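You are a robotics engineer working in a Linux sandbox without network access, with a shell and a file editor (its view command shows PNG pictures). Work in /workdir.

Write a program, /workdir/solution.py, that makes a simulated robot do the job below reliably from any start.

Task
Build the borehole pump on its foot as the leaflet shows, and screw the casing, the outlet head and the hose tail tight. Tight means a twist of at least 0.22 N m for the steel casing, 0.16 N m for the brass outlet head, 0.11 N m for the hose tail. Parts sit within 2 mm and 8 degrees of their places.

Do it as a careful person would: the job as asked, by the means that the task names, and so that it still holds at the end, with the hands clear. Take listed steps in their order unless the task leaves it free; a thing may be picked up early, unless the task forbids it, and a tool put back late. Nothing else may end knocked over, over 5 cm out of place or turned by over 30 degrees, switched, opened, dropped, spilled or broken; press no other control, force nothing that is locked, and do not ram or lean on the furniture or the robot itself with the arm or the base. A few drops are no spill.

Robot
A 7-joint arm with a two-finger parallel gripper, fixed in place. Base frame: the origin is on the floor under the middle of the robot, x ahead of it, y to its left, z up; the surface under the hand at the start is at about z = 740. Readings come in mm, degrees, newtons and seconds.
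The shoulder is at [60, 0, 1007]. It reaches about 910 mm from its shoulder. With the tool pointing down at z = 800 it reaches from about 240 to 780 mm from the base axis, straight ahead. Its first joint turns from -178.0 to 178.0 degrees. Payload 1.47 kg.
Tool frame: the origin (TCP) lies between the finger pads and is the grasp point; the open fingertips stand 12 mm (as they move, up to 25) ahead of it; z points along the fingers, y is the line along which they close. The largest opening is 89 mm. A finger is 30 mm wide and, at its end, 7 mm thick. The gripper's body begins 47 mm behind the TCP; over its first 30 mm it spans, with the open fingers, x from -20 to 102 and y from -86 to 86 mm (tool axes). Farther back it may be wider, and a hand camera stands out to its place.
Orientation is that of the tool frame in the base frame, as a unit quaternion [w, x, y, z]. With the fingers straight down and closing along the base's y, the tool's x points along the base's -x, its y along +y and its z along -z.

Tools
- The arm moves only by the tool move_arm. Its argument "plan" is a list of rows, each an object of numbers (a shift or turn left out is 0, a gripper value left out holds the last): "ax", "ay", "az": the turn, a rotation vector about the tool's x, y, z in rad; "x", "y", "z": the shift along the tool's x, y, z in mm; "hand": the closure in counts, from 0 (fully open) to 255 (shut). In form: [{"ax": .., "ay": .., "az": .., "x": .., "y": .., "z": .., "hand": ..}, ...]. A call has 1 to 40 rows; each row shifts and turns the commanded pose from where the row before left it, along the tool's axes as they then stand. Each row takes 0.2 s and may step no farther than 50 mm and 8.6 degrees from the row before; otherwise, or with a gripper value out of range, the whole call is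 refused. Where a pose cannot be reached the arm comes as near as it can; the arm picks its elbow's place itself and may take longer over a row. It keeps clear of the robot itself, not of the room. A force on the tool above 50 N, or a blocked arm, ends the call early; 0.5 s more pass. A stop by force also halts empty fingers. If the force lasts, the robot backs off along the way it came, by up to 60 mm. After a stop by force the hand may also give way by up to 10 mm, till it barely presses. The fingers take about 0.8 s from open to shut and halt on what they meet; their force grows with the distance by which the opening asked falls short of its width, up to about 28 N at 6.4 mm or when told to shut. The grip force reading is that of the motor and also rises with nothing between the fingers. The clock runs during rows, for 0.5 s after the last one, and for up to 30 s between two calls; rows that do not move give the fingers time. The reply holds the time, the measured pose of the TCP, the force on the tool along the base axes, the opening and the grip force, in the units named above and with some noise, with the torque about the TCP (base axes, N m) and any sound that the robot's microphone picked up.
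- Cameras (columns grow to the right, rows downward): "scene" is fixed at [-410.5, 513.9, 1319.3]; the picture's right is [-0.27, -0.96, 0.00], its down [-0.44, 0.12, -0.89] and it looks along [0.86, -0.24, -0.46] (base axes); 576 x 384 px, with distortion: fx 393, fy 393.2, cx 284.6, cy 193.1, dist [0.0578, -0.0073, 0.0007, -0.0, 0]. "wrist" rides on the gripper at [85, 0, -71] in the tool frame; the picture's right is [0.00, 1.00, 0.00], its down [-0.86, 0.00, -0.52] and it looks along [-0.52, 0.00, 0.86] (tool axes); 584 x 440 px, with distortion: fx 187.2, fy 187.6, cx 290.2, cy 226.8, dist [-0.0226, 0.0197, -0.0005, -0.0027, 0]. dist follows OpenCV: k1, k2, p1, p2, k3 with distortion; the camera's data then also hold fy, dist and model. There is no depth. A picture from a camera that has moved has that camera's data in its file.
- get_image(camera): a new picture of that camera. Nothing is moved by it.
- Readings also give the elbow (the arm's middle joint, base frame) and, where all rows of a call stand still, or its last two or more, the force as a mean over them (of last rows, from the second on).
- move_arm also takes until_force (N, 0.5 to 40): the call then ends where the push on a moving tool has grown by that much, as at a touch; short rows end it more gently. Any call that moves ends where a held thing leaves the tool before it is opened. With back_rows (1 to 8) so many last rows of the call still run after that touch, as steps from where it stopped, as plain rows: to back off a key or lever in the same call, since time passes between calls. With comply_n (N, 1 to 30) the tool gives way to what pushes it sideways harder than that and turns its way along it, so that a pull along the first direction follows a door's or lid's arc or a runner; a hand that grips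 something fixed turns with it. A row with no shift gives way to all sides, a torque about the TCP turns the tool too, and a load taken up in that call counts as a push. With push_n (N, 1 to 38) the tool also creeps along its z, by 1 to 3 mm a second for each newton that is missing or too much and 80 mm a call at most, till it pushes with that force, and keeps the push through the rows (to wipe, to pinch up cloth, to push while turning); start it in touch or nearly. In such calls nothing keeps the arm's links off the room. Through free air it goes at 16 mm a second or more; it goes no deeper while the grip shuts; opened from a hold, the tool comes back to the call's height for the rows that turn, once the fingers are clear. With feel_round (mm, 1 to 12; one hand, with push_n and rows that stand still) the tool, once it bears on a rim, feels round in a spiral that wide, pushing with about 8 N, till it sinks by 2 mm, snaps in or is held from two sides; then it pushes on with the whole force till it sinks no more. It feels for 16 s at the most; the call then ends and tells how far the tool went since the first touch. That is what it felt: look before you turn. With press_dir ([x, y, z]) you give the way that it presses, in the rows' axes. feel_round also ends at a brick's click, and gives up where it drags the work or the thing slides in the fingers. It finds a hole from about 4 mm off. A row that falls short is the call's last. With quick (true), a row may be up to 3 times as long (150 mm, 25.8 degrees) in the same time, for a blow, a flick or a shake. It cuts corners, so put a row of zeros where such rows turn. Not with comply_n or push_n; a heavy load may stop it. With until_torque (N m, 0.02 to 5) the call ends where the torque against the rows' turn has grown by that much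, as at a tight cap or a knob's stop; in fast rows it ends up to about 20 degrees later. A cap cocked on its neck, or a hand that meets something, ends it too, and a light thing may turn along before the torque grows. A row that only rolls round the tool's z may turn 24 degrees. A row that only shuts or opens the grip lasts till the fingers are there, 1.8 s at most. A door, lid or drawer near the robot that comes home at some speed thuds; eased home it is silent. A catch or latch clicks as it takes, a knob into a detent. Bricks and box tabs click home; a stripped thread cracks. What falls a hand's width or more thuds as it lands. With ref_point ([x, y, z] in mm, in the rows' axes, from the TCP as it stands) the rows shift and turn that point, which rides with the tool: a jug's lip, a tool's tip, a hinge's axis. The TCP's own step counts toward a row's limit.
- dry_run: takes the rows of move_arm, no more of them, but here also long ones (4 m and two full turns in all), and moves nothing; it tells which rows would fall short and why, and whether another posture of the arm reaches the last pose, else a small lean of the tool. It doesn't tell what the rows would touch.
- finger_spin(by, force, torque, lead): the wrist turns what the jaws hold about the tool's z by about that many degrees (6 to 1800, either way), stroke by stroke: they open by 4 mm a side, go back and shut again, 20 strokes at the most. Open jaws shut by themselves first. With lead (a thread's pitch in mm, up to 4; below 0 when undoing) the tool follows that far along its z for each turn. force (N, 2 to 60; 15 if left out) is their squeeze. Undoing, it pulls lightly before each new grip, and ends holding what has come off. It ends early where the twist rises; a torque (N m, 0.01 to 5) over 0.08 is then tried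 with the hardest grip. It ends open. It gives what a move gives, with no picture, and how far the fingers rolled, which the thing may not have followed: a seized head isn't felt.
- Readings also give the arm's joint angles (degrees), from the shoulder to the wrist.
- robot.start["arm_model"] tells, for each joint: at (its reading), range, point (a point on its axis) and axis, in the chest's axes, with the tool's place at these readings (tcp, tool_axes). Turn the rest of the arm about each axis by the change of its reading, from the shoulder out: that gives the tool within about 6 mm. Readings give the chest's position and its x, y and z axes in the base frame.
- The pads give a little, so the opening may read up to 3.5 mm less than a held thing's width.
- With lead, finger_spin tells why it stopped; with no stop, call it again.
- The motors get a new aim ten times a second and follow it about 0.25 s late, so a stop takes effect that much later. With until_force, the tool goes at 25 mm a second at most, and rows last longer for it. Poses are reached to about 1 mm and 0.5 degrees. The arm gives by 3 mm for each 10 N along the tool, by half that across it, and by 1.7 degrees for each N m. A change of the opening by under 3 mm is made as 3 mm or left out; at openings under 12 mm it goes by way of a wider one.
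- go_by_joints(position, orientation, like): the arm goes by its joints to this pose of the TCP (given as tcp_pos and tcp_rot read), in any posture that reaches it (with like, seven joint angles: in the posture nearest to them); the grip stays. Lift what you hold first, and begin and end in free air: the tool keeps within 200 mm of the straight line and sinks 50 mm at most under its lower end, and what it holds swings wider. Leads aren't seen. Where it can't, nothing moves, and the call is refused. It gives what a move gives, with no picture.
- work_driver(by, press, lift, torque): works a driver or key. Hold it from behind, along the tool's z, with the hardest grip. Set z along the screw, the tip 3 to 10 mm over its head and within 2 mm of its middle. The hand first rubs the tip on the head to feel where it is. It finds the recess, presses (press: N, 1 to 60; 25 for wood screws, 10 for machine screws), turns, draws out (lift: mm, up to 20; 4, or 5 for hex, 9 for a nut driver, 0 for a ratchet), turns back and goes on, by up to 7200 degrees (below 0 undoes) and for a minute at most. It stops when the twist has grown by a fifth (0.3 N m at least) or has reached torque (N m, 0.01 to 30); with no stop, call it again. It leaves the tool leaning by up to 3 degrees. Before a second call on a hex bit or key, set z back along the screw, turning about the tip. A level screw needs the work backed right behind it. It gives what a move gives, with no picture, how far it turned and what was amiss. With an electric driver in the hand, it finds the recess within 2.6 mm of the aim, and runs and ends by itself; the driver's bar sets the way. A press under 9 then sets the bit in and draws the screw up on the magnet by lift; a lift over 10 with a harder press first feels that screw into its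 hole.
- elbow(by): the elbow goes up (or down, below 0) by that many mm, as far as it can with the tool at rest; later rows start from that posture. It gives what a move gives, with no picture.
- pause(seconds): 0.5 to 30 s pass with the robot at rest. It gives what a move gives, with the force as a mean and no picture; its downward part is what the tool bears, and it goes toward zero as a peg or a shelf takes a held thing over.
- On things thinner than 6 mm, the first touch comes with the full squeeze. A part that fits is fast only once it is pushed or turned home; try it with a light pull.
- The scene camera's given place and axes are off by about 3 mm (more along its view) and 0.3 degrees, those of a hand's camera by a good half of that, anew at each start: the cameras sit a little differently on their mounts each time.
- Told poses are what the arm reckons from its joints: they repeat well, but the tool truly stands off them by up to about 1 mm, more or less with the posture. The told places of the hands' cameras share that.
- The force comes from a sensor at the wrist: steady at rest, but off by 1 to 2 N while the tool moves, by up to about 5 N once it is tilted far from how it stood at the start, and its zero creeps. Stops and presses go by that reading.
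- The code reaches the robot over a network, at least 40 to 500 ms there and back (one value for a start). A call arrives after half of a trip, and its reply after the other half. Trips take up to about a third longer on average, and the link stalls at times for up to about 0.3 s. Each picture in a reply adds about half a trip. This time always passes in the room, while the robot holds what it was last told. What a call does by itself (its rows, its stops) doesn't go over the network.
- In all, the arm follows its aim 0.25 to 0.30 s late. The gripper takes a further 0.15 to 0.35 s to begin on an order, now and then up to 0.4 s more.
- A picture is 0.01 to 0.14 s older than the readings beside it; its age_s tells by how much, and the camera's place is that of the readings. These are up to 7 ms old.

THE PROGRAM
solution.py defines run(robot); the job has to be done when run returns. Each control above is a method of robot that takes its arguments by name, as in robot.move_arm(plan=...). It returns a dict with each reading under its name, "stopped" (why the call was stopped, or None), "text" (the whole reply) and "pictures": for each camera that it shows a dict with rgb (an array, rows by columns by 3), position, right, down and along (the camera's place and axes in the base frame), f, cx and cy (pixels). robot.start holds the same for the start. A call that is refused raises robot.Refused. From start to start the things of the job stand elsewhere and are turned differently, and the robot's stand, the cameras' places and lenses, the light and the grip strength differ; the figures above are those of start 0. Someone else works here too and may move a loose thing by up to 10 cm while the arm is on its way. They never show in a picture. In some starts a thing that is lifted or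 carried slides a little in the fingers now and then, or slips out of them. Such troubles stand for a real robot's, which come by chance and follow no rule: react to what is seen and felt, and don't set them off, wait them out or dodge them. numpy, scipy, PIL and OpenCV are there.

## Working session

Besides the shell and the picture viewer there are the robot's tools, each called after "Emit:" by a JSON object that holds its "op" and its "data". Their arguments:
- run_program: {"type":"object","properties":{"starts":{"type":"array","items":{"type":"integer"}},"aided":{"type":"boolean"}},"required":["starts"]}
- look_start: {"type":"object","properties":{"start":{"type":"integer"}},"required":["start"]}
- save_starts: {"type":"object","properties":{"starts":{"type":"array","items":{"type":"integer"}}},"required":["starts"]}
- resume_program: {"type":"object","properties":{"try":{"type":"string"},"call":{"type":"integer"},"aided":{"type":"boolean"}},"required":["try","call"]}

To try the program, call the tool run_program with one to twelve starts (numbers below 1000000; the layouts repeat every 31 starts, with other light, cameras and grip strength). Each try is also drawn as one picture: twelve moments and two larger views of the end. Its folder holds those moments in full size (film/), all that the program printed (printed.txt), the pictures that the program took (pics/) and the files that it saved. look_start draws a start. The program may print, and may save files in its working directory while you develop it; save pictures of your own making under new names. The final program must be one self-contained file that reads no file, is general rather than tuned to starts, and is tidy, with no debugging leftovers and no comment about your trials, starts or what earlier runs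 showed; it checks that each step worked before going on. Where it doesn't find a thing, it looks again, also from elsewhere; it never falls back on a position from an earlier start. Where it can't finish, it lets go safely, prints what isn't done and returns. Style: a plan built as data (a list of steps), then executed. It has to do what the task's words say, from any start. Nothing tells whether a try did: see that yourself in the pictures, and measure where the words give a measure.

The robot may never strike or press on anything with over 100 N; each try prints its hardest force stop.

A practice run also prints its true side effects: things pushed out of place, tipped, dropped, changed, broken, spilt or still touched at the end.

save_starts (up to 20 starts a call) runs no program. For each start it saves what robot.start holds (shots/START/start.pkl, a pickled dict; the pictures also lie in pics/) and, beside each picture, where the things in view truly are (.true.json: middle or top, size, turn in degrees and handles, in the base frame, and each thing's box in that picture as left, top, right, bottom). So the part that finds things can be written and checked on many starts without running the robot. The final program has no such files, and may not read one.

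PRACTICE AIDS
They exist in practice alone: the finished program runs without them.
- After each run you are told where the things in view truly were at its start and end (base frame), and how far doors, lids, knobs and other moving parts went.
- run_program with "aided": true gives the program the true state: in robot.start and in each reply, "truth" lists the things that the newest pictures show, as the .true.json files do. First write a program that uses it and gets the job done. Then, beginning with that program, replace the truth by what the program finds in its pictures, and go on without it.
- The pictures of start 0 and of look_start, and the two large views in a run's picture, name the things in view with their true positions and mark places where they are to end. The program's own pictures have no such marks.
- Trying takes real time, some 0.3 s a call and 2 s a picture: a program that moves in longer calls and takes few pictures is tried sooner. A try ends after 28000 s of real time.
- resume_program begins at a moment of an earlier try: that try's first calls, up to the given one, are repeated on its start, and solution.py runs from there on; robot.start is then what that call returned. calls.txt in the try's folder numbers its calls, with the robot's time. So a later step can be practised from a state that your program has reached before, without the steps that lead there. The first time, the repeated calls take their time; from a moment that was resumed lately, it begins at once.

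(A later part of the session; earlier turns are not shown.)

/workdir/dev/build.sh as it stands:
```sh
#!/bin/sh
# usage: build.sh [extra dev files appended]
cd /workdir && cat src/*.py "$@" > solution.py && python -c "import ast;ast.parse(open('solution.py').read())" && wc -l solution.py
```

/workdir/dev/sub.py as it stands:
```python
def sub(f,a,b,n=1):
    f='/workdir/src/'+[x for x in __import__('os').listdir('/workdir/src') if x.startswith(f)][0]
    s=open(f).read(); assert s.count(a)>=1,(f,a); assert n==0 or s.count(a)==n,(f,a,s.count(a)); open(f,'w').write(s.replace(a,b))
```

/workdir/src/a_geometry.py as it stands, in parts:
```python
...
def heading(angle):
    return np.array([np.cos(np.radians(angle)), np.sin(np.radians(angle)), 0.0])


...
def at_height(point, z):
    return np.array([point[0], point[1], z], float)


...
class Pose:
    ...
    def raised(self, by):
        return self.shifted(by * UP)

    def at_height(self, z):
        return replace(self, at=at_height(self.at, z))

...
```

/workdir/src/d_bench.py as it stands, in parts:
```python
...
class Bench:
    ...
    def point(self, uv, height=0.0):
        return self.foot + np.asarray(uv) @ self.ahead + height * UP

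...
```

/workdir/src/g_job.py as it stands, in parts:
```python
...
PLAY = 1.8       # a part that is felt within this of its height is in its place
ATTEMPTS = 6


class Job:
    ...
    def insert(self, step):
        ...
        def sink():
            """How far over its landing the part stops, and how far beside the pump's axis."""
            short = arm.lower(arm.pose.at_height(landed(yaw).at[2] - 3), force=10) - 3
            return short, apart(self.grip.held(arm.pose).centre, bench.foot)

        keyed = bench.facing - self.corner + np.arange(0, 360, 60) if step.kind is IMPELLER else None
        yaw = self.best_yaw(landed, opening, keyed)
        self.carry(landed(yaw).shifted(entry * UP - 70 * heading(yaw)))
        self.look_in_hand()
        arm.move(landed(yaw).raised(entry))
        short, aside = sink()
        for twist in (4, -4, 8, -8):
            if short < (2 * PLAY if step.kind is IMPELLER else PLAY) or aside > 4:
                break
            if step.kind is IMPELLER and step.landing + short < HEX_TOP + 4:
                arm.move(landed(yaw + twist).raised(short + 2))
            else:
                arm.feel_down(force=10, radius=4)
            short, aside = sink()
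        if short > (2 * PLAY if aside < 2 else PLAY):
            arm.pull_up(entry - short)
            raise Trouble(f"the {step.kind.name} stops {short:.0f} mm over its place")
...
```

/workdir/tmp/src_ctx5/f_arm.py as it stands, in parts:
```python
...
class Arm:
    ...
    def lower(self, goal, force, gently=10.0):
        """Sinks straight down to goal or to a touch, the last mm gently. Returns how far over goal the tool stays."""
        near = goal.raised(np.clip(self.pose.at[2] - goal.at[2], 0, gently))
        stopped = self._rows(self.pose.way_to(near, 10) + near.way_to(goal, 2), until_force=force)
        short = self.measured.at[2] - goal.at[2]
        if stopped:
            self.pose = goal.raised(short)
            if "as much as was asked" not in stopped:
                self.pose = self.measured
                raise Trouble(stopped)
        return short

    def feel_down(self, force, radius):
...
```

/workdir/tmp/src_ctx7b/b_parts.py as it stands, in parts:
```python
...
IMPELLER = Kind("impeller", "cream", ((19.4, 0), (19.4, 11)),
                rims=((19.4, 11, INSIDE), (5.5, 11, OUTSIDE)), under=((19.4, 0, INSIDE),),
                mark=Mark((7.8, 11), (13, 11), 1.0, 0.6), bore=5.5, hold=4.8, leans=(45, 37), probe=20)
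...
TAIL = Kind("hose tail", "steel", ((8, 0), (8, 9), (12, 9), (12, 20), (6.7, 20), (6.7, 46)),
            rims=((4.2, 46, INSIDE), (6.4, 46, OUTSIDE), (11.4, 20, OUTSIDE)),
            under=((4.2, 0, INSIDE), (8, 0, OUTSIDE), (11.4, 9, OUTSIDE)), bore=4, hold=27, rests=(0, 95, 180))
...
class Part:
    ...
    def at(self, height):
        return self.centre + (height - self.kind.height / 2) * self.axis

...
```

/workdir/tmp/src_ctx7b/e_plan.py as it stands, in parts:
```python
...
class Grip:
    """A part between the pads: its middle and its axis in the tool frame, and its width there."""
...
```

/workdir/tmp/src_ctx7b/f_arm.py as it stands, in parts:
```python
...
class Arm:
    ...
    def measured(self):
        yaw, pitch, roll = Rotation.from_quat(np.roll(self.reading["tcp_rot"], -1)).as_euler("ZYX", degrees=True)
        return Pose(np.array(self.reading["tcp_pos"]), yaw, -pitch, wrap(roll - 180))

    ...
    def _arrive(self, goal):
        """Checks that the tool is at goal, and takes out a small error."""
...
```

```bash
cd /workdir && python - <<'E'
import re
for l in open('runs/044_start322/calls.txt'):
    m=re.match(r'\s*(\d+)',l)
    if m and 466<=int(m.group(1))<=479: print(l[:330].rstrip())
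E
grep -n "^47[0-8] " runs/044_start322/full.txt | cut -c1-700
```

```text
466 1048.0 s move_arm
467 1049.5 s move_arm
468 1052.0 s move_arm
469 1052.0 s get_image
470 1054.0 s move_arm
471 1056.0 s move_arm
472 1056.8 s move_arm
473 1059.2 s move_arm
474 1060.2 s move_arm
475 1061.0 s move_arm
476 1062.5 s move_arm
477 1065.7 s move_arm
478 1066.5 s move_arm
479 1067.5 s move_arm
470:470 move_arm t: 1054.0 | tcp_pos: [469.7, 328.3, 1028.2] | force: [-1.2, 1.0, 1.0] | wrist_torque: [-0.07, 0.05, -0.08] | opening: 13.2 | finger_force: 27.8 | joint angles: [52.5, -4.0, -0.7, 122.3, -52.0, 52.7, 93.7]
471:471 move_arm t: 1056.0 | tcp_pos: [469.9, 328.8, 1017.9] | force: [-2.7, -1.1, 8.8] | wrist_torque: [-0.13, 0.05, -0.05] | opening: 13.2 | finger_force: 27.9 | joint angles: [52.2, -3.3, -0.6, 123.0, -53.1, 51.7, 95.4]
472:472 move_arm t: 1056.8 | tcp_pos: [470.5, 328.3, 1017.8] | force: [-2.9, -0.5, 15.1] | wrist_torque: [-0.09, 0.07, -0.07] | opening: 13.2 | finger_force: 27.9 | joint angles: [51.9, -3.7, -0.9, 123.6, -53.0, 50.4, 95.1]
473:473 move_arm t: 1059.2 | tcp_pos: [471.8, 328.1, 1017.9] | force: [-1.3, 1.5, 1.7] | mean force: [-1.31, 1.18, 1.61] | wrist_torque: [-0.13, 0.04, -0.13] | opening: 25.2 | finger_force: 0.0 | joint angles: [51.9, -3.3, -0.8, 123.0, -52.5, 51.0, 94.3]
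474:474 move_arm t: 1060.2 | tcp_pos: [474.8, 325.8, 1041.7] | force: [-1.6, 1.3, 1.7] | wrist_torque: [-0.1, 0.01, -0.1] | opening: 25.2 | finger_force: 0.0 | joint angles: [51.6, -4.9, -0.5, 121.4, -51.6, 52.9, 91.8]
475:475 move_arm t: 1061.0 | tcp_pos: [473.2, 327.1, 1048.5] | force: [-1.2, 1.1, 1.6] | wrist_torque: [-0.08, 0.05, -0.1] | opening: 25.2 | finger_force: 0.0 | joint angles: [51.9, -4.9, 0.0, 120.6, -51.9, 54.5, 92.1]
476:476 move_arm t: 1062.5 | tcp_pos: [473.2, 327.2, 1048.5] | force: [-1.1, 0.9, 1.6] | mean force: [-1.18, 1.04, 1.57] | wrist_torque: [-0.05, 0.06, -0.08] | opening: 0.0 | finger_force: 21.1 | joint angles: [51.9, -4.9, 0.0, 120.6, -51.9, 54.5, 92.2]
477:477 move_arm t: 1065.7 | tcp_pos: [473.2, 327.0, 1025.7] | force: [-1.6, 0.6, 1.8] | wrist_torque: [-0.02, 0.02, -0.03] | opening: 0.0 | finger_force: 20.7 | joint angles: [51.4, -3.6, 0.1, 122.6, -53.8, 52.3, 95.1] | heard: thud
478:478 move_arm t: 1066.5 | tcp_pos: [473.1, 326.8, 1033.5] | force: [-1.5, 1.1, 1.3] | wrist_torque: [-0.09, -0.03, -0.09] | opening: 0.0 | finger_force: 21.1 | joint angles: [51.4, -4.2, 0.2, 122.0, -53.1, 52.9, 94.1]
```

```bash
cd /workdir && cat src/e_*.py | head -260; ls src
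```

```text
# ---------------------------------------------------------------- grips and ways

GAP = 6.0                       # the pads stand this far off a part before they close on it
HOVER = 60.0                    # the hand comes straight down on its work from at least this high
MARGINS = (2, 4, 8, 14, 22)
SLACK = 6.0                     # in passing, the joints may go this much nearer to their limits than at work
LEANS = (-33, -15, 0, 15, 33, 45, 57)


def fitting_point(width):
    """The point of the pads where a part's axis crosses their tips."""
    return np.array([-11.0, 0.0, fingertip(width)])


@dataclass(frozen=True, eq=False)
class Grip:
    """A part between the pads: its middle and its axis in the tool frame, and its width there."""
    kind: Kind
    centre: np.ndarray
    axis: np.ndarray
    width: float

    @staticmethod
    def of(part, pose, width):
        return Grip(part.kind, (part.centre - pose.at) @ pose.axes, part.axis @ pose.axes, width)

    @property
    def lean(self):
        """The lean at which the part stands upright."""
        return float(np.degrees(np.arctan2(self.axis[0], -self.axis[2])))

    def held(self, pose):
        return Part(self.kind, pose.to_room(self.centre), pose.axes @ self.axis)

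    def upright(self, point, yaw):
        """The pose that holds the part upright with its lower end at point."""
        return Pose.placing(self.centre - self.kind.height / 2 * self.axis, point, yaw, self.lean)

    def set_down(self, place, yaw, lean):
        pose = Pose.placing(self.centre, place, yaw, lean)
        return pose.raised(TABLE - self.held(pose).lowest)


@dataclass(frozen=True, eq=False)
class Pick:
    """A way to take a part. With lean_after it is only taken to be set down at that lean in the open."""
    part: Part
    pose: Pose
    width: float
    lean_after: float = None
    gain: float = 0.0    # how much the grip is worth apart from the room round it
    gap: float = GAP

    @property
    def opening(self):
        return self.width + 2 * self.gap

    @property
    def grip(self):
        return Grip.of(self.part, self.pose, self.width)

    def narrowed(self):
        return replace(self, gap=GAP / 2, gain=self.gain - 6)

    def merit(self, relief, tried=()):
        if self.part.touches(self.pose.to_room(hand_points(round(self.opening))[1]), 1):
            return None
        merit = relief.merit(self.pose, self.opening, least=4 if self.gap == GAP else 2)
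        repeats = sum(apart(pose.at, self.pose.at) < 15 and abs(wrap(pose.yaw - self.pose.yaw)) < 25 for pose in tried)
        askew = abs(self.part.axis @ self.pose.axes[:, 1])
        return merit if merit is None else merit + self.gain - 6 * repeats - 20 * askew


def approaches(part):
    """The yaws at which the pads close across the part, each with its tilt towards the camera's side."""
    flat = min(part.tilt, 180 - part.tilt) < 8
    yaws = bearing(part.centre - SHOULDER) + np.arange(-140, 141, 10) if flat \
        else bearing(part.axis) + np.array([0, 180, -8, 8, 172, 188])
    return [(yaw, np.degrees(np.arctan2(part.axis @ heading(yaw), part.axis[2]))) for yaw in yaws]


def fitting_picks(part):
    """Grips in which the part can go straight onto the pump. A drum only shows which way up it is when on end."""
    kind, width = part.kind, part.kind.width_at(part.kind.hold)
    if kind.drum and not part.on_end:
        return []
    return [Pick(part, Pose.placing(fitting_point(width), part.at(kind.hold), yaw, lean - tilt), width, gain=-2 * rank)
            for rank, lean in enumerate(kind.leans) for yaw, tilt in approaches(part)
            if LEANS[0] <= lean - tilt <= LEANS[-1]]


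def moving_picks(part):
    """Grips for moving the part into the open and turning it as far towards upright as the bench allows."""
    kind, picks, height = part.kind, [], part.kind.waist
    if not 45 <= part.tilt <= 135:   # a tall part on end is taken near its top
        height = max(height, kind.height - 30) if part.tilt < 45 else min(height, 30)
    width = kind.width_at(height)
    for yaw, tilt in approaches(part):
        for lean in LEANS:
            swings = [(rest, wrap(tilt - side * rest)) for rest in kind.rests for side in (1, -1)] + [(part.tilt, 0)]
            rest, swing = next(pair for pair in swings if LEANS[0] - 12 <= lean + pair[1] <= LEANS[-1] + 12)
            after = float(np.clip(lean + swing, LEANS[0], LEANS[-1]))
            lying = Part.resting(kind, part.centre, rest)
            point = pad_point(width, (lean, after), [it.at(height)[2] - it.lowest for it in (part, lying)])
            if point is not None:
                gain = (part.tilt - rest - abs(lean + swing - after)) / 4 - abs(lean - 15) / 20
                picks.append(Pick(part, Pose.placing(point, part.at(height), yaw, lean), width, after, gain))
    return picks


def pad_point(width, leans, heights):
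    """The innermost point of the pads that keeps them off the bench when held at these leans and heights."""
    x, depth = grid(np.arange(-12, 13), np.arange(9)).reshape(-1, 2).T
    clear = np.all([depth * np.cos(lean) + 15 * abs(np.sin(lean)) + x * np.sin(lean) < height - 2
                    for lean, height in zip(np.radians(leans), heights)], axis=0)
    pick = (clear * (np.minimum(depth + 3, 15 - np.abs(x)) + (depth + 15 - np.abs(x)) / 100)).argmax()
    return np.array([x[pick], 0.0, fingertip(width) - depth[pick]]) if clear.any() else None


def tight_picks(part):
    return [pick.narrowed() for pick in fitting_picks(part) + moving_picks(part)]


def eased(pose, lean):
    """The pose at another lean, with the wrist drawn into the middle of its reach."""
    wrist = pose.to_room(WRIST) - SHOULDER
    wrist = SHOULDER + np.clip(np.hypot(*wrist[:2]), 400, 480) * heading(bearing(wrist))
    return Pose.placing(WRIST, wrist, pose.yaw, lean).at_height(pose.at[2])


class Relief:
    """The heights on the bench, grown by several margins, to keep the arm clear of them."""

    def __init__(self, bench, kinematics, parts, built):
        self.cells, self.kinematics = bench.cells, kinematics
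        heights = bench.heights(parts, built)
        grown = {margin: cv2.dilate(heights, disc(margin)) for margin in MARGINS}
        self.levels = {margin: TABLE + level + margin * (level > 0) for margin, level in grown.items()}

    def points(self, pose, opening, grip=None, slack=0):
        """Points all over the hand, its load and the links, or None if the arm cannot be at pose."""
        links = self.kinematics.link_points(pose, slack)
        if links is None:
            return None
        pads, hand = hand_points(round(opening))
        load = [grip.held(pose).surface(8, CIRCLE) + UP] if grip else []
        return np.vstack([pose.to_room(pads), pose.to_room(hand) - 3 * UP, links - 8 * UP, *load])

    def room(self, pose, opening, grip=None):
        """The margin by which the arm clears everything at pose and straight above it; 0 if it does not."""
        points = self.points(pose, opening, grip)
        if points is None:
            return 0
        cells = self.cells(points)
        room = max((margin for margin, level in self.levels.items() if (points[:, 2] > level[cells]).all()), default=0)
        return room if room and self.kinematics.link_points(pose.raised(HOVER)) is not None else 0

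    def merit(self, pose, opening, grip=None, side=0.0, least=4):
        """How good a pose is to work at, or None: mostly its room, then a wrist well bent to the given side."""
        room = self.room(pose, opening, grip)
        return min(room, 14) - abs(abs(pose.roll) - 70) / 20 - 5 * (side * pose.roll < 0) if room >= least else None

    def lifted(self, pose, opening, grip=None, margin=MARGINS[-1]):
        """The pose raised till all is clear by the margin, or None if the arm cannot be there."""
        for _ in range(6):
            points = self.points(pose, opening, grip, SLACK)
            if points is None:
                return None
            lack = (np.maximum(self.levels[margin][self.cells(points)], TABLE + 15) - points[:, 2]).max()
            if lack < 1:
                return pose
            pose = pose.raised(lack)
        return None

    def route(self, start, goal, grip):
        """A low way for a held part from over start to over goal, or None. It is as direct and roomy as may be."""
        detours = ([], [eased(start, start.lean), eased(goal, goal.lean)], [eased(start, 0), eased(goal, 0)])
        ways = (self._way([start, *detour, goal], grip, margin) for margin in (22, 8, 4) for detour in detours)
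        return next((way for way in ways if way), None)

    def _way(self, stations, grip, margin):
        low = min(station.at[2] for station in stations)
        level = [station.at_height(low + 20) for station in stations]
        way = []
        for pose in [stations[0].at_height(max(stations[0].at[2], low + 20)),
                     *(pose for a, b in zip(level, level[1:]) for pose in a.way_to(b, margin + 3))]:
            way.append(self.lifted(pose, grip.width, grip, margin))
            if way[-1] is None:
                return None
        heights = ndimage.maximum_filter1d([pose.at[2] for pose in way], 3)
        heights = np.minimum(np.maximum.accumulate(heights), np.maximum.accumulate(heights[::-1])[::-1])
        way = [pose.at_height(z) for pose, z in zip(way, heights)]
        return way if all(self.kinematics.link_points(pose, SLACK) is not None for pose in way) else None


def best(options, merit, works=lambda option: True):
    """The option with the highest merit among those that work, or None."""
    rated = [(rating, option) for option in options if (rating := merit(option)) is not None]
    return next((option for _, option in sorted(rated, key=lambda pair: -pair[0])[:25] if works(option)), None)
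a_geometry.py
b_parts.py
c_vision.py
d_bench.py
e_plan.py
f_arm.py
g_job.py
```

```bash
cd /workdir && cat src/f_arm.py
```

```text
# ---------------------------------------------------------------- the arm

CRUISE = TABLE + 355   # the empty hand travels at this height, over everything on the bench


class Arm:
    """The robot's controls in terms of poses. Rows count from the commanded pose, which is kept in `pose`."""

    def __init__(self, robot):
        self.robot, self.reading = robot, robot.start
        self.kinematics = Kinematics(robot.start)
        self.pose = self.measured
        self.mount = np.zeros(6)

    @property
    def opening(self):
        return self.reading["opening"]

    @property
    def measured(self):
        yaw, pitch, roll = Rotation.from_quat(np.roll(self.reading["tcp_rot"], -1)).as_euler("ZYX", degrees=True)
        return Pose(np.array(self.reading["tcp_pos"]), yaw, -pitch, wrap(roll - 180))

    def within_reach(self, pose, slack=0):
        """The pose drawn in, pushed out or moved off the robot's back as far as the arm needs."""
        wrist = pose.to_room(WRIST) - SHOULDER
        out, forward = np.hypot(*wrist[:2]), np.clip(bearing(wrist), -95, 95)
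        poses = (pose.shifted((out + by) * heading(forward) - at_height(wrist, 0))
                 for by in sorted(range(-300, 200, 15), key=abs))
        return next((pose for pose in poses if self.kinematics.link_points(pose, slack) is not None), pose)

    def overhead(self, pose):
        return self.within_reach(pose.at_height(max(CRUISE, pose.at[2])))

    def _rows(self, poses, **options):
        rows = []
        for before, after in zip([self.pose, *poses], poses):
            change = np.r_[before.axes.T @ (after.at - before.at), cv2.Rodrigues(before.axes.T @ after.axes)[0].ravel()]
            rows.append(dict(zip(("x", "y", "z", "ax", "ay", "az"), change.tolist())))
        for first in range(0, len(rows), 40):
            self.reading = self.robot.move_arm(plan=rows[first:first + 40], **options)
            self.pose = poses[:first + 40][-1]
            if self.reading["stopped"]:
                break
        return self.reading["stopped"]

    def _through(self, goals, step):
        return [pose for before, goal in zip([self.pose, *goals], goals) for pose in before.way_to(goal, step)]

    def move(self, *goals, step=40.0):
        """Moves through the goals in free air. Where the lean changes much, the elbow is kept from swinging out."""
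        way = self._through(goals, step)
        for stretch in np.array_split(way, min(int(np.ptp([pose.lean for pose in way]) / 25) + 1, len(way))):
            self._rows(list(stretch))
            self._arrive(stretch[-1])
            if abs(self.reading["joint angles"][2]) > 15:
                self.reading = self.robot.elbow(by=100)
        self._arrive(goals[-1])

    def pull_up(self, by):
        if self._rows(self.pose.way_to(self.pose.raised(by), 5), until_force=15):
            self.pose = self.measured
            raise Trouble(self.reading["stopped"])

    def _arrive(self, goal):
        """Checks that the tool is at goal, and takes out a small error."""
        if not self.reading["stopped"] and 4 < np.linalg.norm(self.measured.at - goal.at) < 20:
            self.pose = self.measured
            self._rows(self.pose.way_to(goal))
        if self.reading["stopped"] or np.linalg.norm(self.measured.at - goal.at) > 7:
            self.pose = self.measured
            raise Trouble(self.reading["stopped"] or "the arm fell short")
        self.pose = goal

    def lower(self, goal, force, gently=10.0):
        """Sinks straight down to goal, the last mm gently. Returns how far over goal a touch stops the tool."""
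        near = goal.raised(np.clip(self.pose.at[2] - goal.at[2], 0, gently))
        stopped = self._rows(self.pose.way_to(near, 10) + near.way_to(goal, 2), until_force=force)
        if "as much as was asked" not in (stopped or ""):
            self._arrive(goal)
            return 0.0
        self.pose = goal.at_height(self.measured.at[2])
        return self.pose.at[2] - goal.at[2]

    def feel_down(self, force, radius):
        """Presses down and feels round for the hole."""
        self.reading = self.robot.move_arm(plan=[{}] * 3, push_n=force, feel_round=radius,
                                           press_dir=(self.pose.axes.T @ -UP).tolist())
        self.pose = self.measured

    def jump(self, goal):
        """Goes by the joints, which also brings the elbow back up. A long swing is made in several hops."""
        way = self.pose.way_to(goal, step=100)
        for hop in np.array_split(way, len(way) // 14 + 1):
            joints = self.kinematics.solve(hop[-1])
            if joints is None:
                raise Trouble("a pose is out of reach")
            try:
                self.reading = self.robot.go_by_joints(
                    position=hop[-1].at.tolist(), like=joints.tolist(),
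                    orientation=np.roll(Rotation.from_matrix(hop[-1].axes).as_quat(), 1).tolist())
                self._arrive(hop[-1])
            except self.robot.Refused:
                self.move(hop[-1])

    def rise(self):
        """Goes straight up to the cruising height, giving way only to the limits of the reach."""
        if self.pose.at[2] < CRUISE - 1:
            heights = np.linspace(self.pose.at[2], CRUISE, int((CRUISE - self.pose.at[2]) / 38) + 2)[1:]
            self._rows(self._through([self.within_reach(self.pose.at_height(z), SLACK) for z in heights], 45))
            if self.reading["stopped"] or self.measured.at[2] < CRUISE - 7:
                self.pose = self.measured
                self.jump(self.overhead(eased(self.pose, 15)))

    def cruise(self, goal):
        """Takes the empty hand up, across and down to goal."""
        self.rise()
        self.jump(self.overhead(goal))
        if goal.at[2] < CRUISE:
            self.move(goal)

    def set_opening(self, width):
        self.reading = self.robot.move_arm(plan=[{"hand": float(np.clip((89.2 - width) / 0.351, 0, 255))}])

    def spin(self, angle, torque):
        """Screws the part between the pads in, or out if the angle is below 0. Tells whether the torque was reached."""
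        for _ in range(3):
            self.reading = self.robot.finger_spin(by=angle, force=20, torque=torque, lead=np.copysign(PITCH, angle))
            self.pose = self.measured
            angle -= self.reading.get("fingers rolled", angle)
            if self.reading["stopped"] or abs(angle) < 10:
                break
        return "rose to the torque" in (self.reading["stopped"] or "")

    def meets_twist(self, torque):
        """Rolls the hand on by a few degrees. Tells whether the torque was reached."""
        self.reading = self.robot.move_arm(plan=[{"az": np.radians(0.4)}] * 15, until_torque=torque)
        self.pose = self.measured
        return "torque" in (self.reading["stopped"] or "")

    def look(self, ground=np.zeros((0, 3))):
        picture = self.robot.get_image(camera="wrist")["pictures"]["wrist"]
        return self.view(picture, ground)

    def view(self, picture, ground=np.zeros((0, 3))):
        pieces = hand_pieces(min(self.opening, 89))
        return View(picture, ground, [self.measured.to_room(piece) for piece in pieces[:6] + pieces[8:9]], self.mount)
```

```bash
cd /workdir && for r in runs/044_* runs/041_*; do echo -n "$r: "; awk '/> fit \(hose tail/{f=1} f&&/look_in_hand/{g=1;next} g&&/lower/{print; n++; if(n==2) exit}' $r/log.txt | sed 's/  */ /g' | sed 's/lower(P\[[^]]*\]//' | tr '\n' '|' | cut -c1-200; echo; done
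```

```text
runs/044_start316: 417  y-21 l44.1 r-66) -> 0.00 d[0.1 0.3 0.4] F[0.2, 0.4, 2.3]|421  y-21 l45.0 r-66) -> 10.50 d[-0. 0.6 0. ] F[0.7, 0.5, 1.7]|

runs/044_start321: 409  y73 l44.9 r68) -> 0.00 d[-0.3 0. 2.6] F[-0.5, -0.7, 5.5]|413  y73 l45.0 r67) -> 10.30 d[ 0. -0.3 0. ] F[0.6, -0.2, 1.9]|

runs/044_start322: 472  y-12 l43.9 r-69) -> 0.00 d[-0.5 0.6 5.1] F[-2.9, -0.5, 15.1]|477  y-12 l45.0 r-69) -> 0.00 d[-0.3 0. 0.6] F[-1.6, 0.6, 1.8]|

runs/044_start323: 568  y-12 l43.8 r-69) -> 0.00 d[-0.1 0.2 1. ] F[-1.0, 0.5, 3.1]|572  y-12 l45.0 r-69) -> 10.50 d[-0.3 0.2 0. ] F[-1.1, 0.4, 0.9]|

runs/044_start335: 402  y77 l45.6 r69) -> 0.00 d[-0.2 -0.4 2.5] F[0.0, -1.4, 3.9]|406  y77 l45.0 r68) -> 10.30 d[0.1 0.3 0. ] F[0.7, -0.3, 1.4]|

runs/044_start336: 473  y-18 l43.5 r-68) -> 0.00 d[0.1 0.1 1.4] F[-1.1, 1.2, 0.2]|477  y-18 l45.0 r-68) -> 10.30 d[ 0.3 -0.2 0. ] F[0.2, 0.1, 0.6]|

runs/044_start337: 469  y-40 l44.7 r-70) -> 0.00 d[-0. -0.4 1.3] F[-1.0, -0.9, 4.5]|473  y-40 l45.0 r-69) -> 10.30 d[-0. 0.3 0. ] F[-0.2, 0.0, 0.8]|

runs/044_start338: 505  y39 l45.0 r67) -> 2.66 d[-0.5 -0.2 0. ] F[-0.2, -0.5, 1.7]|509  y39 l45.0 r67) -> 10.60 d[-0.2 0.1 0. ] F[-0.4, -0.3, 1.8]|

runs/044_start339: 390  y39 l45.0 r68) -> 0.00 d[0.1 0.1 2.6] F[-0.3, 1.2, 4.6]|394  y39 l45.0 r67) -> 10.20 d[-0.9 -0.4 0. ] F[1.2, 0.6, 1.5]|

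runs/044_start340: 528  y-23 l44.0 r-68) -> 0.00 d[-0. 0.5 0.5] F[0.1, 1.6, 2.8]|532  y-23 l45.0 r-68) -> 10.10 d[ 0.1 -0.2 0. ] F[-0.4, 0.4, 1.4]|

runs/044_start349: 484  y-11 l44.6 r-65) -> 0.00 d[-0.2 0.2 1.6] F[-1.7, -0.2, 2.1]|488  y-11 l45.0 r-65) -> 10.40 d[-0.4 0.5 0. ] F[-0.5, 0.3, 0.8]|

runs/044_start352: 385  y73 l44.7 r67) -> 0.00 d[-0.5 0.1 2. ] F[-1.1, -0.1, 1.6]|389  y73 l45.0 r67) -> 10.30 d[-0.6 -0.4 0. ] F[-0.6, -0.2, -0.9]|

runs/041_start100: 478  y-7 l44.8 r-69) -> 0.00 d[-0.6 0.6 1.3] F[-0.2, -0.6, 2.4]|482  y-7 l45.0 r-69) -> 10.40 d[-0. -0.1 0. ] F[-0.5, -0.6, 0.4]|

runs/041_start200: 502  y-12 l45.2 r-67) -> 0.00 d[0.3 0.1 2.3] F[-2.0, -0.1, 3.7]|506  y-12 l45.0 r-67) -> 10.20 d[0.1 0.2 0. ] F[-1.6, 0.3, 1.4]|

runs/041_start201: 709  y-2 l44.6 r-69) -> 0.00 d[-0.6 0.5 1.3] F[0.2, -1.6, 2.3]|713  y-2 l45.0 r-69) -> 9.80 d[-0.8 0.8 0. ] F[0.1, -0.9, 0.6]|

runs/041_start202: 541  y81 l44.5 r71) -> 0.00 d[-0.4 -0.3 2.5] F[-4.9, -2.0, 4.9]|546  y81 l45.0 r71) -> 10.80 d[ 0.2 -0.3 0. ] F[-0.8, -1.1, -0.5]|

runs/041_start203: 421  y-12 l44.1 r-67) -> 0.00 d[0.5 0. 0.8] F[0.2, -0.4, 1.4]|425  y-12 l45.0 r-67) -> 10.10 d[0.4 0.5 0. ] F[0.4, 0.0, 0.7]|

runs/041_start204: 548  y87 l43.4 r71) -> 0.00 d[-0. 0.4 1.5] F[-0.2, -0.3, 3.4]|552  y87 l45.0 r71) -> 10.50 d[-0.1 0. 0. ] F[-0.1, -0.8, 1.0]|

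runs/041_start205: 416  y-23 l44.1 r-68) -> 0.00 d[ 0.5 -0.1 3.1] F[2.4, -1.4, 4.0]|420  y-23 l45.0 r-68) -> 10.20 d[-0.1 -0.3 0. ] F[-0.1, -2.3, 0.3]|

runs/041_start206: 436  y-69 l44.6 r-71) -> 0.00 d[ 0.4 -0.1 2. ] F[1.7, -1.7, 2.6]|440  y-69 l45.0 r-71) -> 10.30 d[0.1 0.9 0. ] F[0.1, 0.6, -0.5]|

runs/041_start207: 400  y-27 l34.3 r-74) -> 0.00 d[-0.7 0.4 2.5] F[-6.9, -1.9, 11.6]|406  y-27 l45.0 r-78) -> 10.50 d[-0.5 0. 0. ] F[-0.8, -0.3, 1.6]|

runs/041_start208: 422  y-23 l44.7 r-68) -> 0.00 d[-0.3 0.9 1.7] F[-0.2, 1.9, 3.3]|426  y-23 l45.0 r-68) -> 10.20 d[0. 0.1 0. ] F[-1.5, -0.1, 1.4]|

runs/041_start209: 403  y-30 l45.6 r-69) -> 0.00 d[-0.1 0.1 2.8] F[-1.6, 0.5, 2.9]|407  y-30 l45.0 r-68) -> 10.20 d[-0.1 -0.5 0. ] F[-0.9, 1.2, -0.3]|

runs/041_start210: 530  y-23 l44.7 r-68) -> 0.00 d[-0.3 -0.1 2. ] F[-2.4, -0.7, 4.0]|534  y-23 l45.0 r-68) -> 10.10 d[-0.3 -0.1 0. ] F[-1.6, -0.2, 2.2]|
```

```bash
cd /workdir && python - <<'E'
import re,glob,collections
rows=collections.defaultdict(list)
for r in sorted(glob.glob('runs/04[134]_*')+glob.glob('runs/039_*')):
    try: L=open(r+'/log.txt').read().splitlines()
    except: continue
    step=None; prev=''
    for l in L:
        m=re.search(r'> fit \((.*)@',l)
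        if m: step=m.group(1)
        m=re.search(r'lower\(.*-> *(-?[\d.]+) d\[([^\]]*)\] F\[([^\]]*)\]',l)
        if m:
            d=[float(x) for x in m.group(2).split()]
            F=[float(x) for x in m.group(3).split(',')]
            if float(m.group(1))==0:
                where='insert' if 'look_in_hand' in prev else 'other'
                rows[(where,step)].append((d[2],F[2],r[5:]))
        prev=l
for k,v in sorted(rows.items(),key=str):
    v.sort(reverse=True)
    print(k,len(v),[(a,b,c[:3]+c[9:]) for a,b,c in v[:5]])
E
```

```text
('insert', 'casing') 19 [(3.9, 4.2, '041100'), (3.7, 4.7, '041209'), (3.5, 3.1, '041202'), (3.5, 0.3, '043318'), (3.3, 4.6, '041203')]
('insert', 'diffuser') 161 [(3.8, 6.2, '043321'), (3.7, 7.7, '041100'), (3.5, 9.4, '043318'), (3.4, 8.4, '043321'), (3.4, 6.9, '041207')]
('insert', 'hose tail') 31 [(5.1, 15.1, '044322'), (3.1, 4.0, '041205'), (2.8, 2.9, '041209'), (2.6, 5.8, '039153'), (2.6, 5.5, '044321')]
('insert', 'impeller') 163 [(3.8, 8.7, '041100'), (3.4, 7.4, '041200'), (3.4, 5.3, '039154'), (3.3, 6.4, '044339'), (3.3, 5.2, '044335')]
('insert', 'intake screen') 32 [(2.4, 0.5, '044323'), (2.2, 3.0, '041100'), (2.1, 4.6, '043318'), (1.7, 2.0, '039171'), (1.7, 0.9, '044340')]
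('insert', 'outlet head') 33 [(4.1, 10.5, '044335'), (3.8, 11.2, '043321'), (3.8, 10.5, '041202'), (3.7, 4.3, '041210'), (3.5, 3.8, '041203')]
('insert', 'poppet') 30 [(3.7, 6.5, '041100'), (3.7, 6.1, '039154'), (3.5, 3.3, '043318'), (3.3, 5.0, '044340'), (3.2, 7.9, '041206')]
('insert', 'shaft guide') 33 [(3.3, 8.1, '041100'), (3.0, 8.0, '043321'), (3.0, 5.3, '039161'), (2.9, 6.9, '041210'), (2.9, 5.8, '044323')]
('other', 'casing') 72 [(4.0, 15.7, '044349'), (3.6, 11.0, '044323'), (2.9, 10.8, '044338'), (0.5, 0.6, '044349'), (0.4, 1.4, '041207')]
('other', 'diffuser') 171 [(3.7, 15.1, '044337'), (1.9, 0.0, '041210'), (1.3, -0.4, '044352'), (1.1, 0.4, '044337'), (0.8, 0.1, '041204')]
('other', 'hose tail') 79 [(0.7, 0.2, '041201'), (0.7, 0.1, '041201'), (0.6, 1.8, '044322'), (0.6, 0.8, '041204'), (0.6, 0.7, '044339')]
('other', 'impeller') 185 [(2.3, 8.2, '044337'), (1.6, -1.5, '041202'), (1.1, -0.1, '041200'), (0.9, 0.4, '043321'), (0.9, 0.0, '044323')]
('other', 'intake screen') 41 [(2.2, 9.5, '041210'), (1.2, 2.4, '043318'), (1.0, 1.1, '039153'), (1.0, 0.3, '044335'), (1.0, 0.3, '044323')]
('other', 'outlet head') 70 [(1.2, -1.2, '041202'), (1.1, 0.4, '044335'), (1.1, 0.1, '044340'), (1.0, -0.4, '039151'), (1.0, -1.0, '044352')]
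('other', 'poppet') 40 [(2.1, 4.3, '044352'), (2.0, 12.7, '039161'), (1.6, 3.3, '044338'), (1.1, -0.6, '041201'), (1.0, 0.8, '041210')]
('other', 'shaft guide') 41 [(0.3, -0.4, '044321'), (0.3, -1.7, '041202'), (0.2, 0.4, '044339'), (0.2, 0.3, '044338'), (0.1, 0.2, '044323')]
```

```bash
cd /workdir && python - <<'E'
import re,glob,collections,numpy as np
rows=collections.defaultdict(list)
for r in sorted(glob.glob('runs/04[134]_*')+glob.glob('runs/039_*')):
    try: L=open(r+'/log.txt').read().splitlines()
    except: continue
    step=None; prev=''
    for l in L:
        m=re.search(r'> fit \((.*)@',l)
        if m: step=m.group(1)
        m=re.search(r'lower\(.*-> *(-?[\d.]+) d\[([^\]]*)\] F\[([^\]]*)\]',l)
        if m and 'look_in_hand' in prev:
            d=[float(x) for x in m.group(2).split()]
            v=float(m.group(1))
            rows[step].append((v if v else d[2])-3)
        prev=l
for k,v in rows.items():
    v=np.sort(v); print(k,len(v),np.percentile(v,[0,10,50,90]).round(1),v[-6:].round(1))
E
cat dev/skip.py; grep -n "Step\|PLAN" -A1 src/b_parts.py | head -60
```

```text
intake screen 33 [-2.8 -2.4 -1.9 -1. ] [-1.3 -1.3 -0.9 -0.8 -0.6 20.5]
impeller 165 [-2.5 -2.  -1.1 -0.1] [ 0.3  0.4  0.4  0.7  0.8 35.5]
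diffuser 165 [-2.3 -1.4 -0.7  0. ] [0.4 0.5 0.5 0.7 0.8 4. ]
shaft guide 33 [-2.3 -1.5 -1.1 -0.1] [-0.2 -0.1 -0.1  0.   0.   0.3]
poppet 33 [-1.  -0.8 -0.1  0.7] [ 0.5  0.7  0.7  9.  10.9 11.5]
casing 33 [-1.2 -1.  -0.1  0.9] [0.5 0.7 0.9 2.4 3.3 4.4]
outlet head 33 [-1.6 -1.1 -0.2  0.7] [0.4 0.5 0.7 0.8 0.8 1.1]
hose tail 34 [-2.6 -2.2 -1.4 -0.4] [-0.4 -0.4 -0.3 -0.2  0.1  2.1]


# ---- development: only the threaded parts, and each is undone once
_fit_step = Job.fit
def _fit_skip(self, step, again):
    if step.twist: _fit_step(self, step, again)
Job.fit = _fit_skip
_tighten, _count = Job.tighten, {}
def _tighten_fail(self, step, height):
    _count[step] = _count.get(step, 0) + 1
    return _tighten(self, step, height) and _count[step] > 2
Job.tighten = _tighten_fail
_trace(None, 'label_way_up')
82:class Step:
83-    """One picture of the leaflet: a part, and the height over the bench at which its lower end is to sit."""
--
95:PLAN = [
96:    Step(SCREEN, 29),
97:    *(step for stage in range(5) for step in (Step(IMPELLER, 67 + 19 * stage), Step(DIFFUSER, 64 + 19 * stage))),
98:    Step(GUIDE, 159),
99:    Step(POPPET, 176),
100:    Step(CASING, 52, twist=0.22, wrench=107),
101:    Step(HEAD, 190.5, twist=0.16, wrench=7),
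102:    Step(TAIL, 217, twist=0.11, wrench=11),
103-]
```

```bash
cd /workdir && cp -r src tmp/src_ctx8a && python - <<'E'
exec(open('dev/sub.py').read())
sub('f','''        if "as much as was asked" not in (stopped or ""):
            self._arrive(goal)
            return 0.0
        self.pose = goal.at_height(self.measured.at[2])
        return self.pose.at[2] - goal.at[2]
''','''        short = self.measured.at[2] - goal.at[2]
        if "as much as was asked" in (stopped or ""):
            self.pose = goal.raised(short)
        elif stopped or short < 3.5:   # the arm is soft: a touch near goal may only show in where the tool stays
            self._arrive(goal)
            return 0.0
        return short
''')
sub('g','''        short, aside = sink()
        for twist in (4, -4, 8, -8):
            if short < (2 * PLAY if step.kind is IMPELLER else PLAY) or aside > 4:
''','''        short, aside = sink()
        for twist in (4, -4, 8, -8):
            if short < ENTERED.get(step.kind, PLAY) or aside > 4:
''')
sub('g','''ATTEMPTS = 6
''','''ENTERED = {IMPELLER: 3.6, TAIL: 0.6}   # these parts have found their way in if they stop this near to their landing
ATTEMPTS = 6
''')
E
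cat > dev/rim.py <<'E'


# ---- development: only the threaded parts; the tail is aimed beside the hole
_fit_step = Job.fit
def _fit_skip(self, step, again):
    if step.twist: _fit_step(self, step, again)
Job.fit = _fit_skip
_upright, _ang = Grip.upright, []
def _upright_off(self, point, yaw):
    if not _ang: _ang.append((point[0] * 1000) % 360)
    return _upright(self, point + (2.0 * heading(_ang[0]) if self.kind is TAIL else 0), yaw)
Grip.upright = _upright_off
E
grep -n "feel_down" dev/trace.py; dev/build.sh dev/trace.py dev/rim.py
```

```text
43:for _n in ('lower', 'feel_down'): _trace(Arm, _n, lambda a, *r: 'd%s F%s' % (a.measured.at - a.pose.at, a.reading['force']))
1845 solution.py
```

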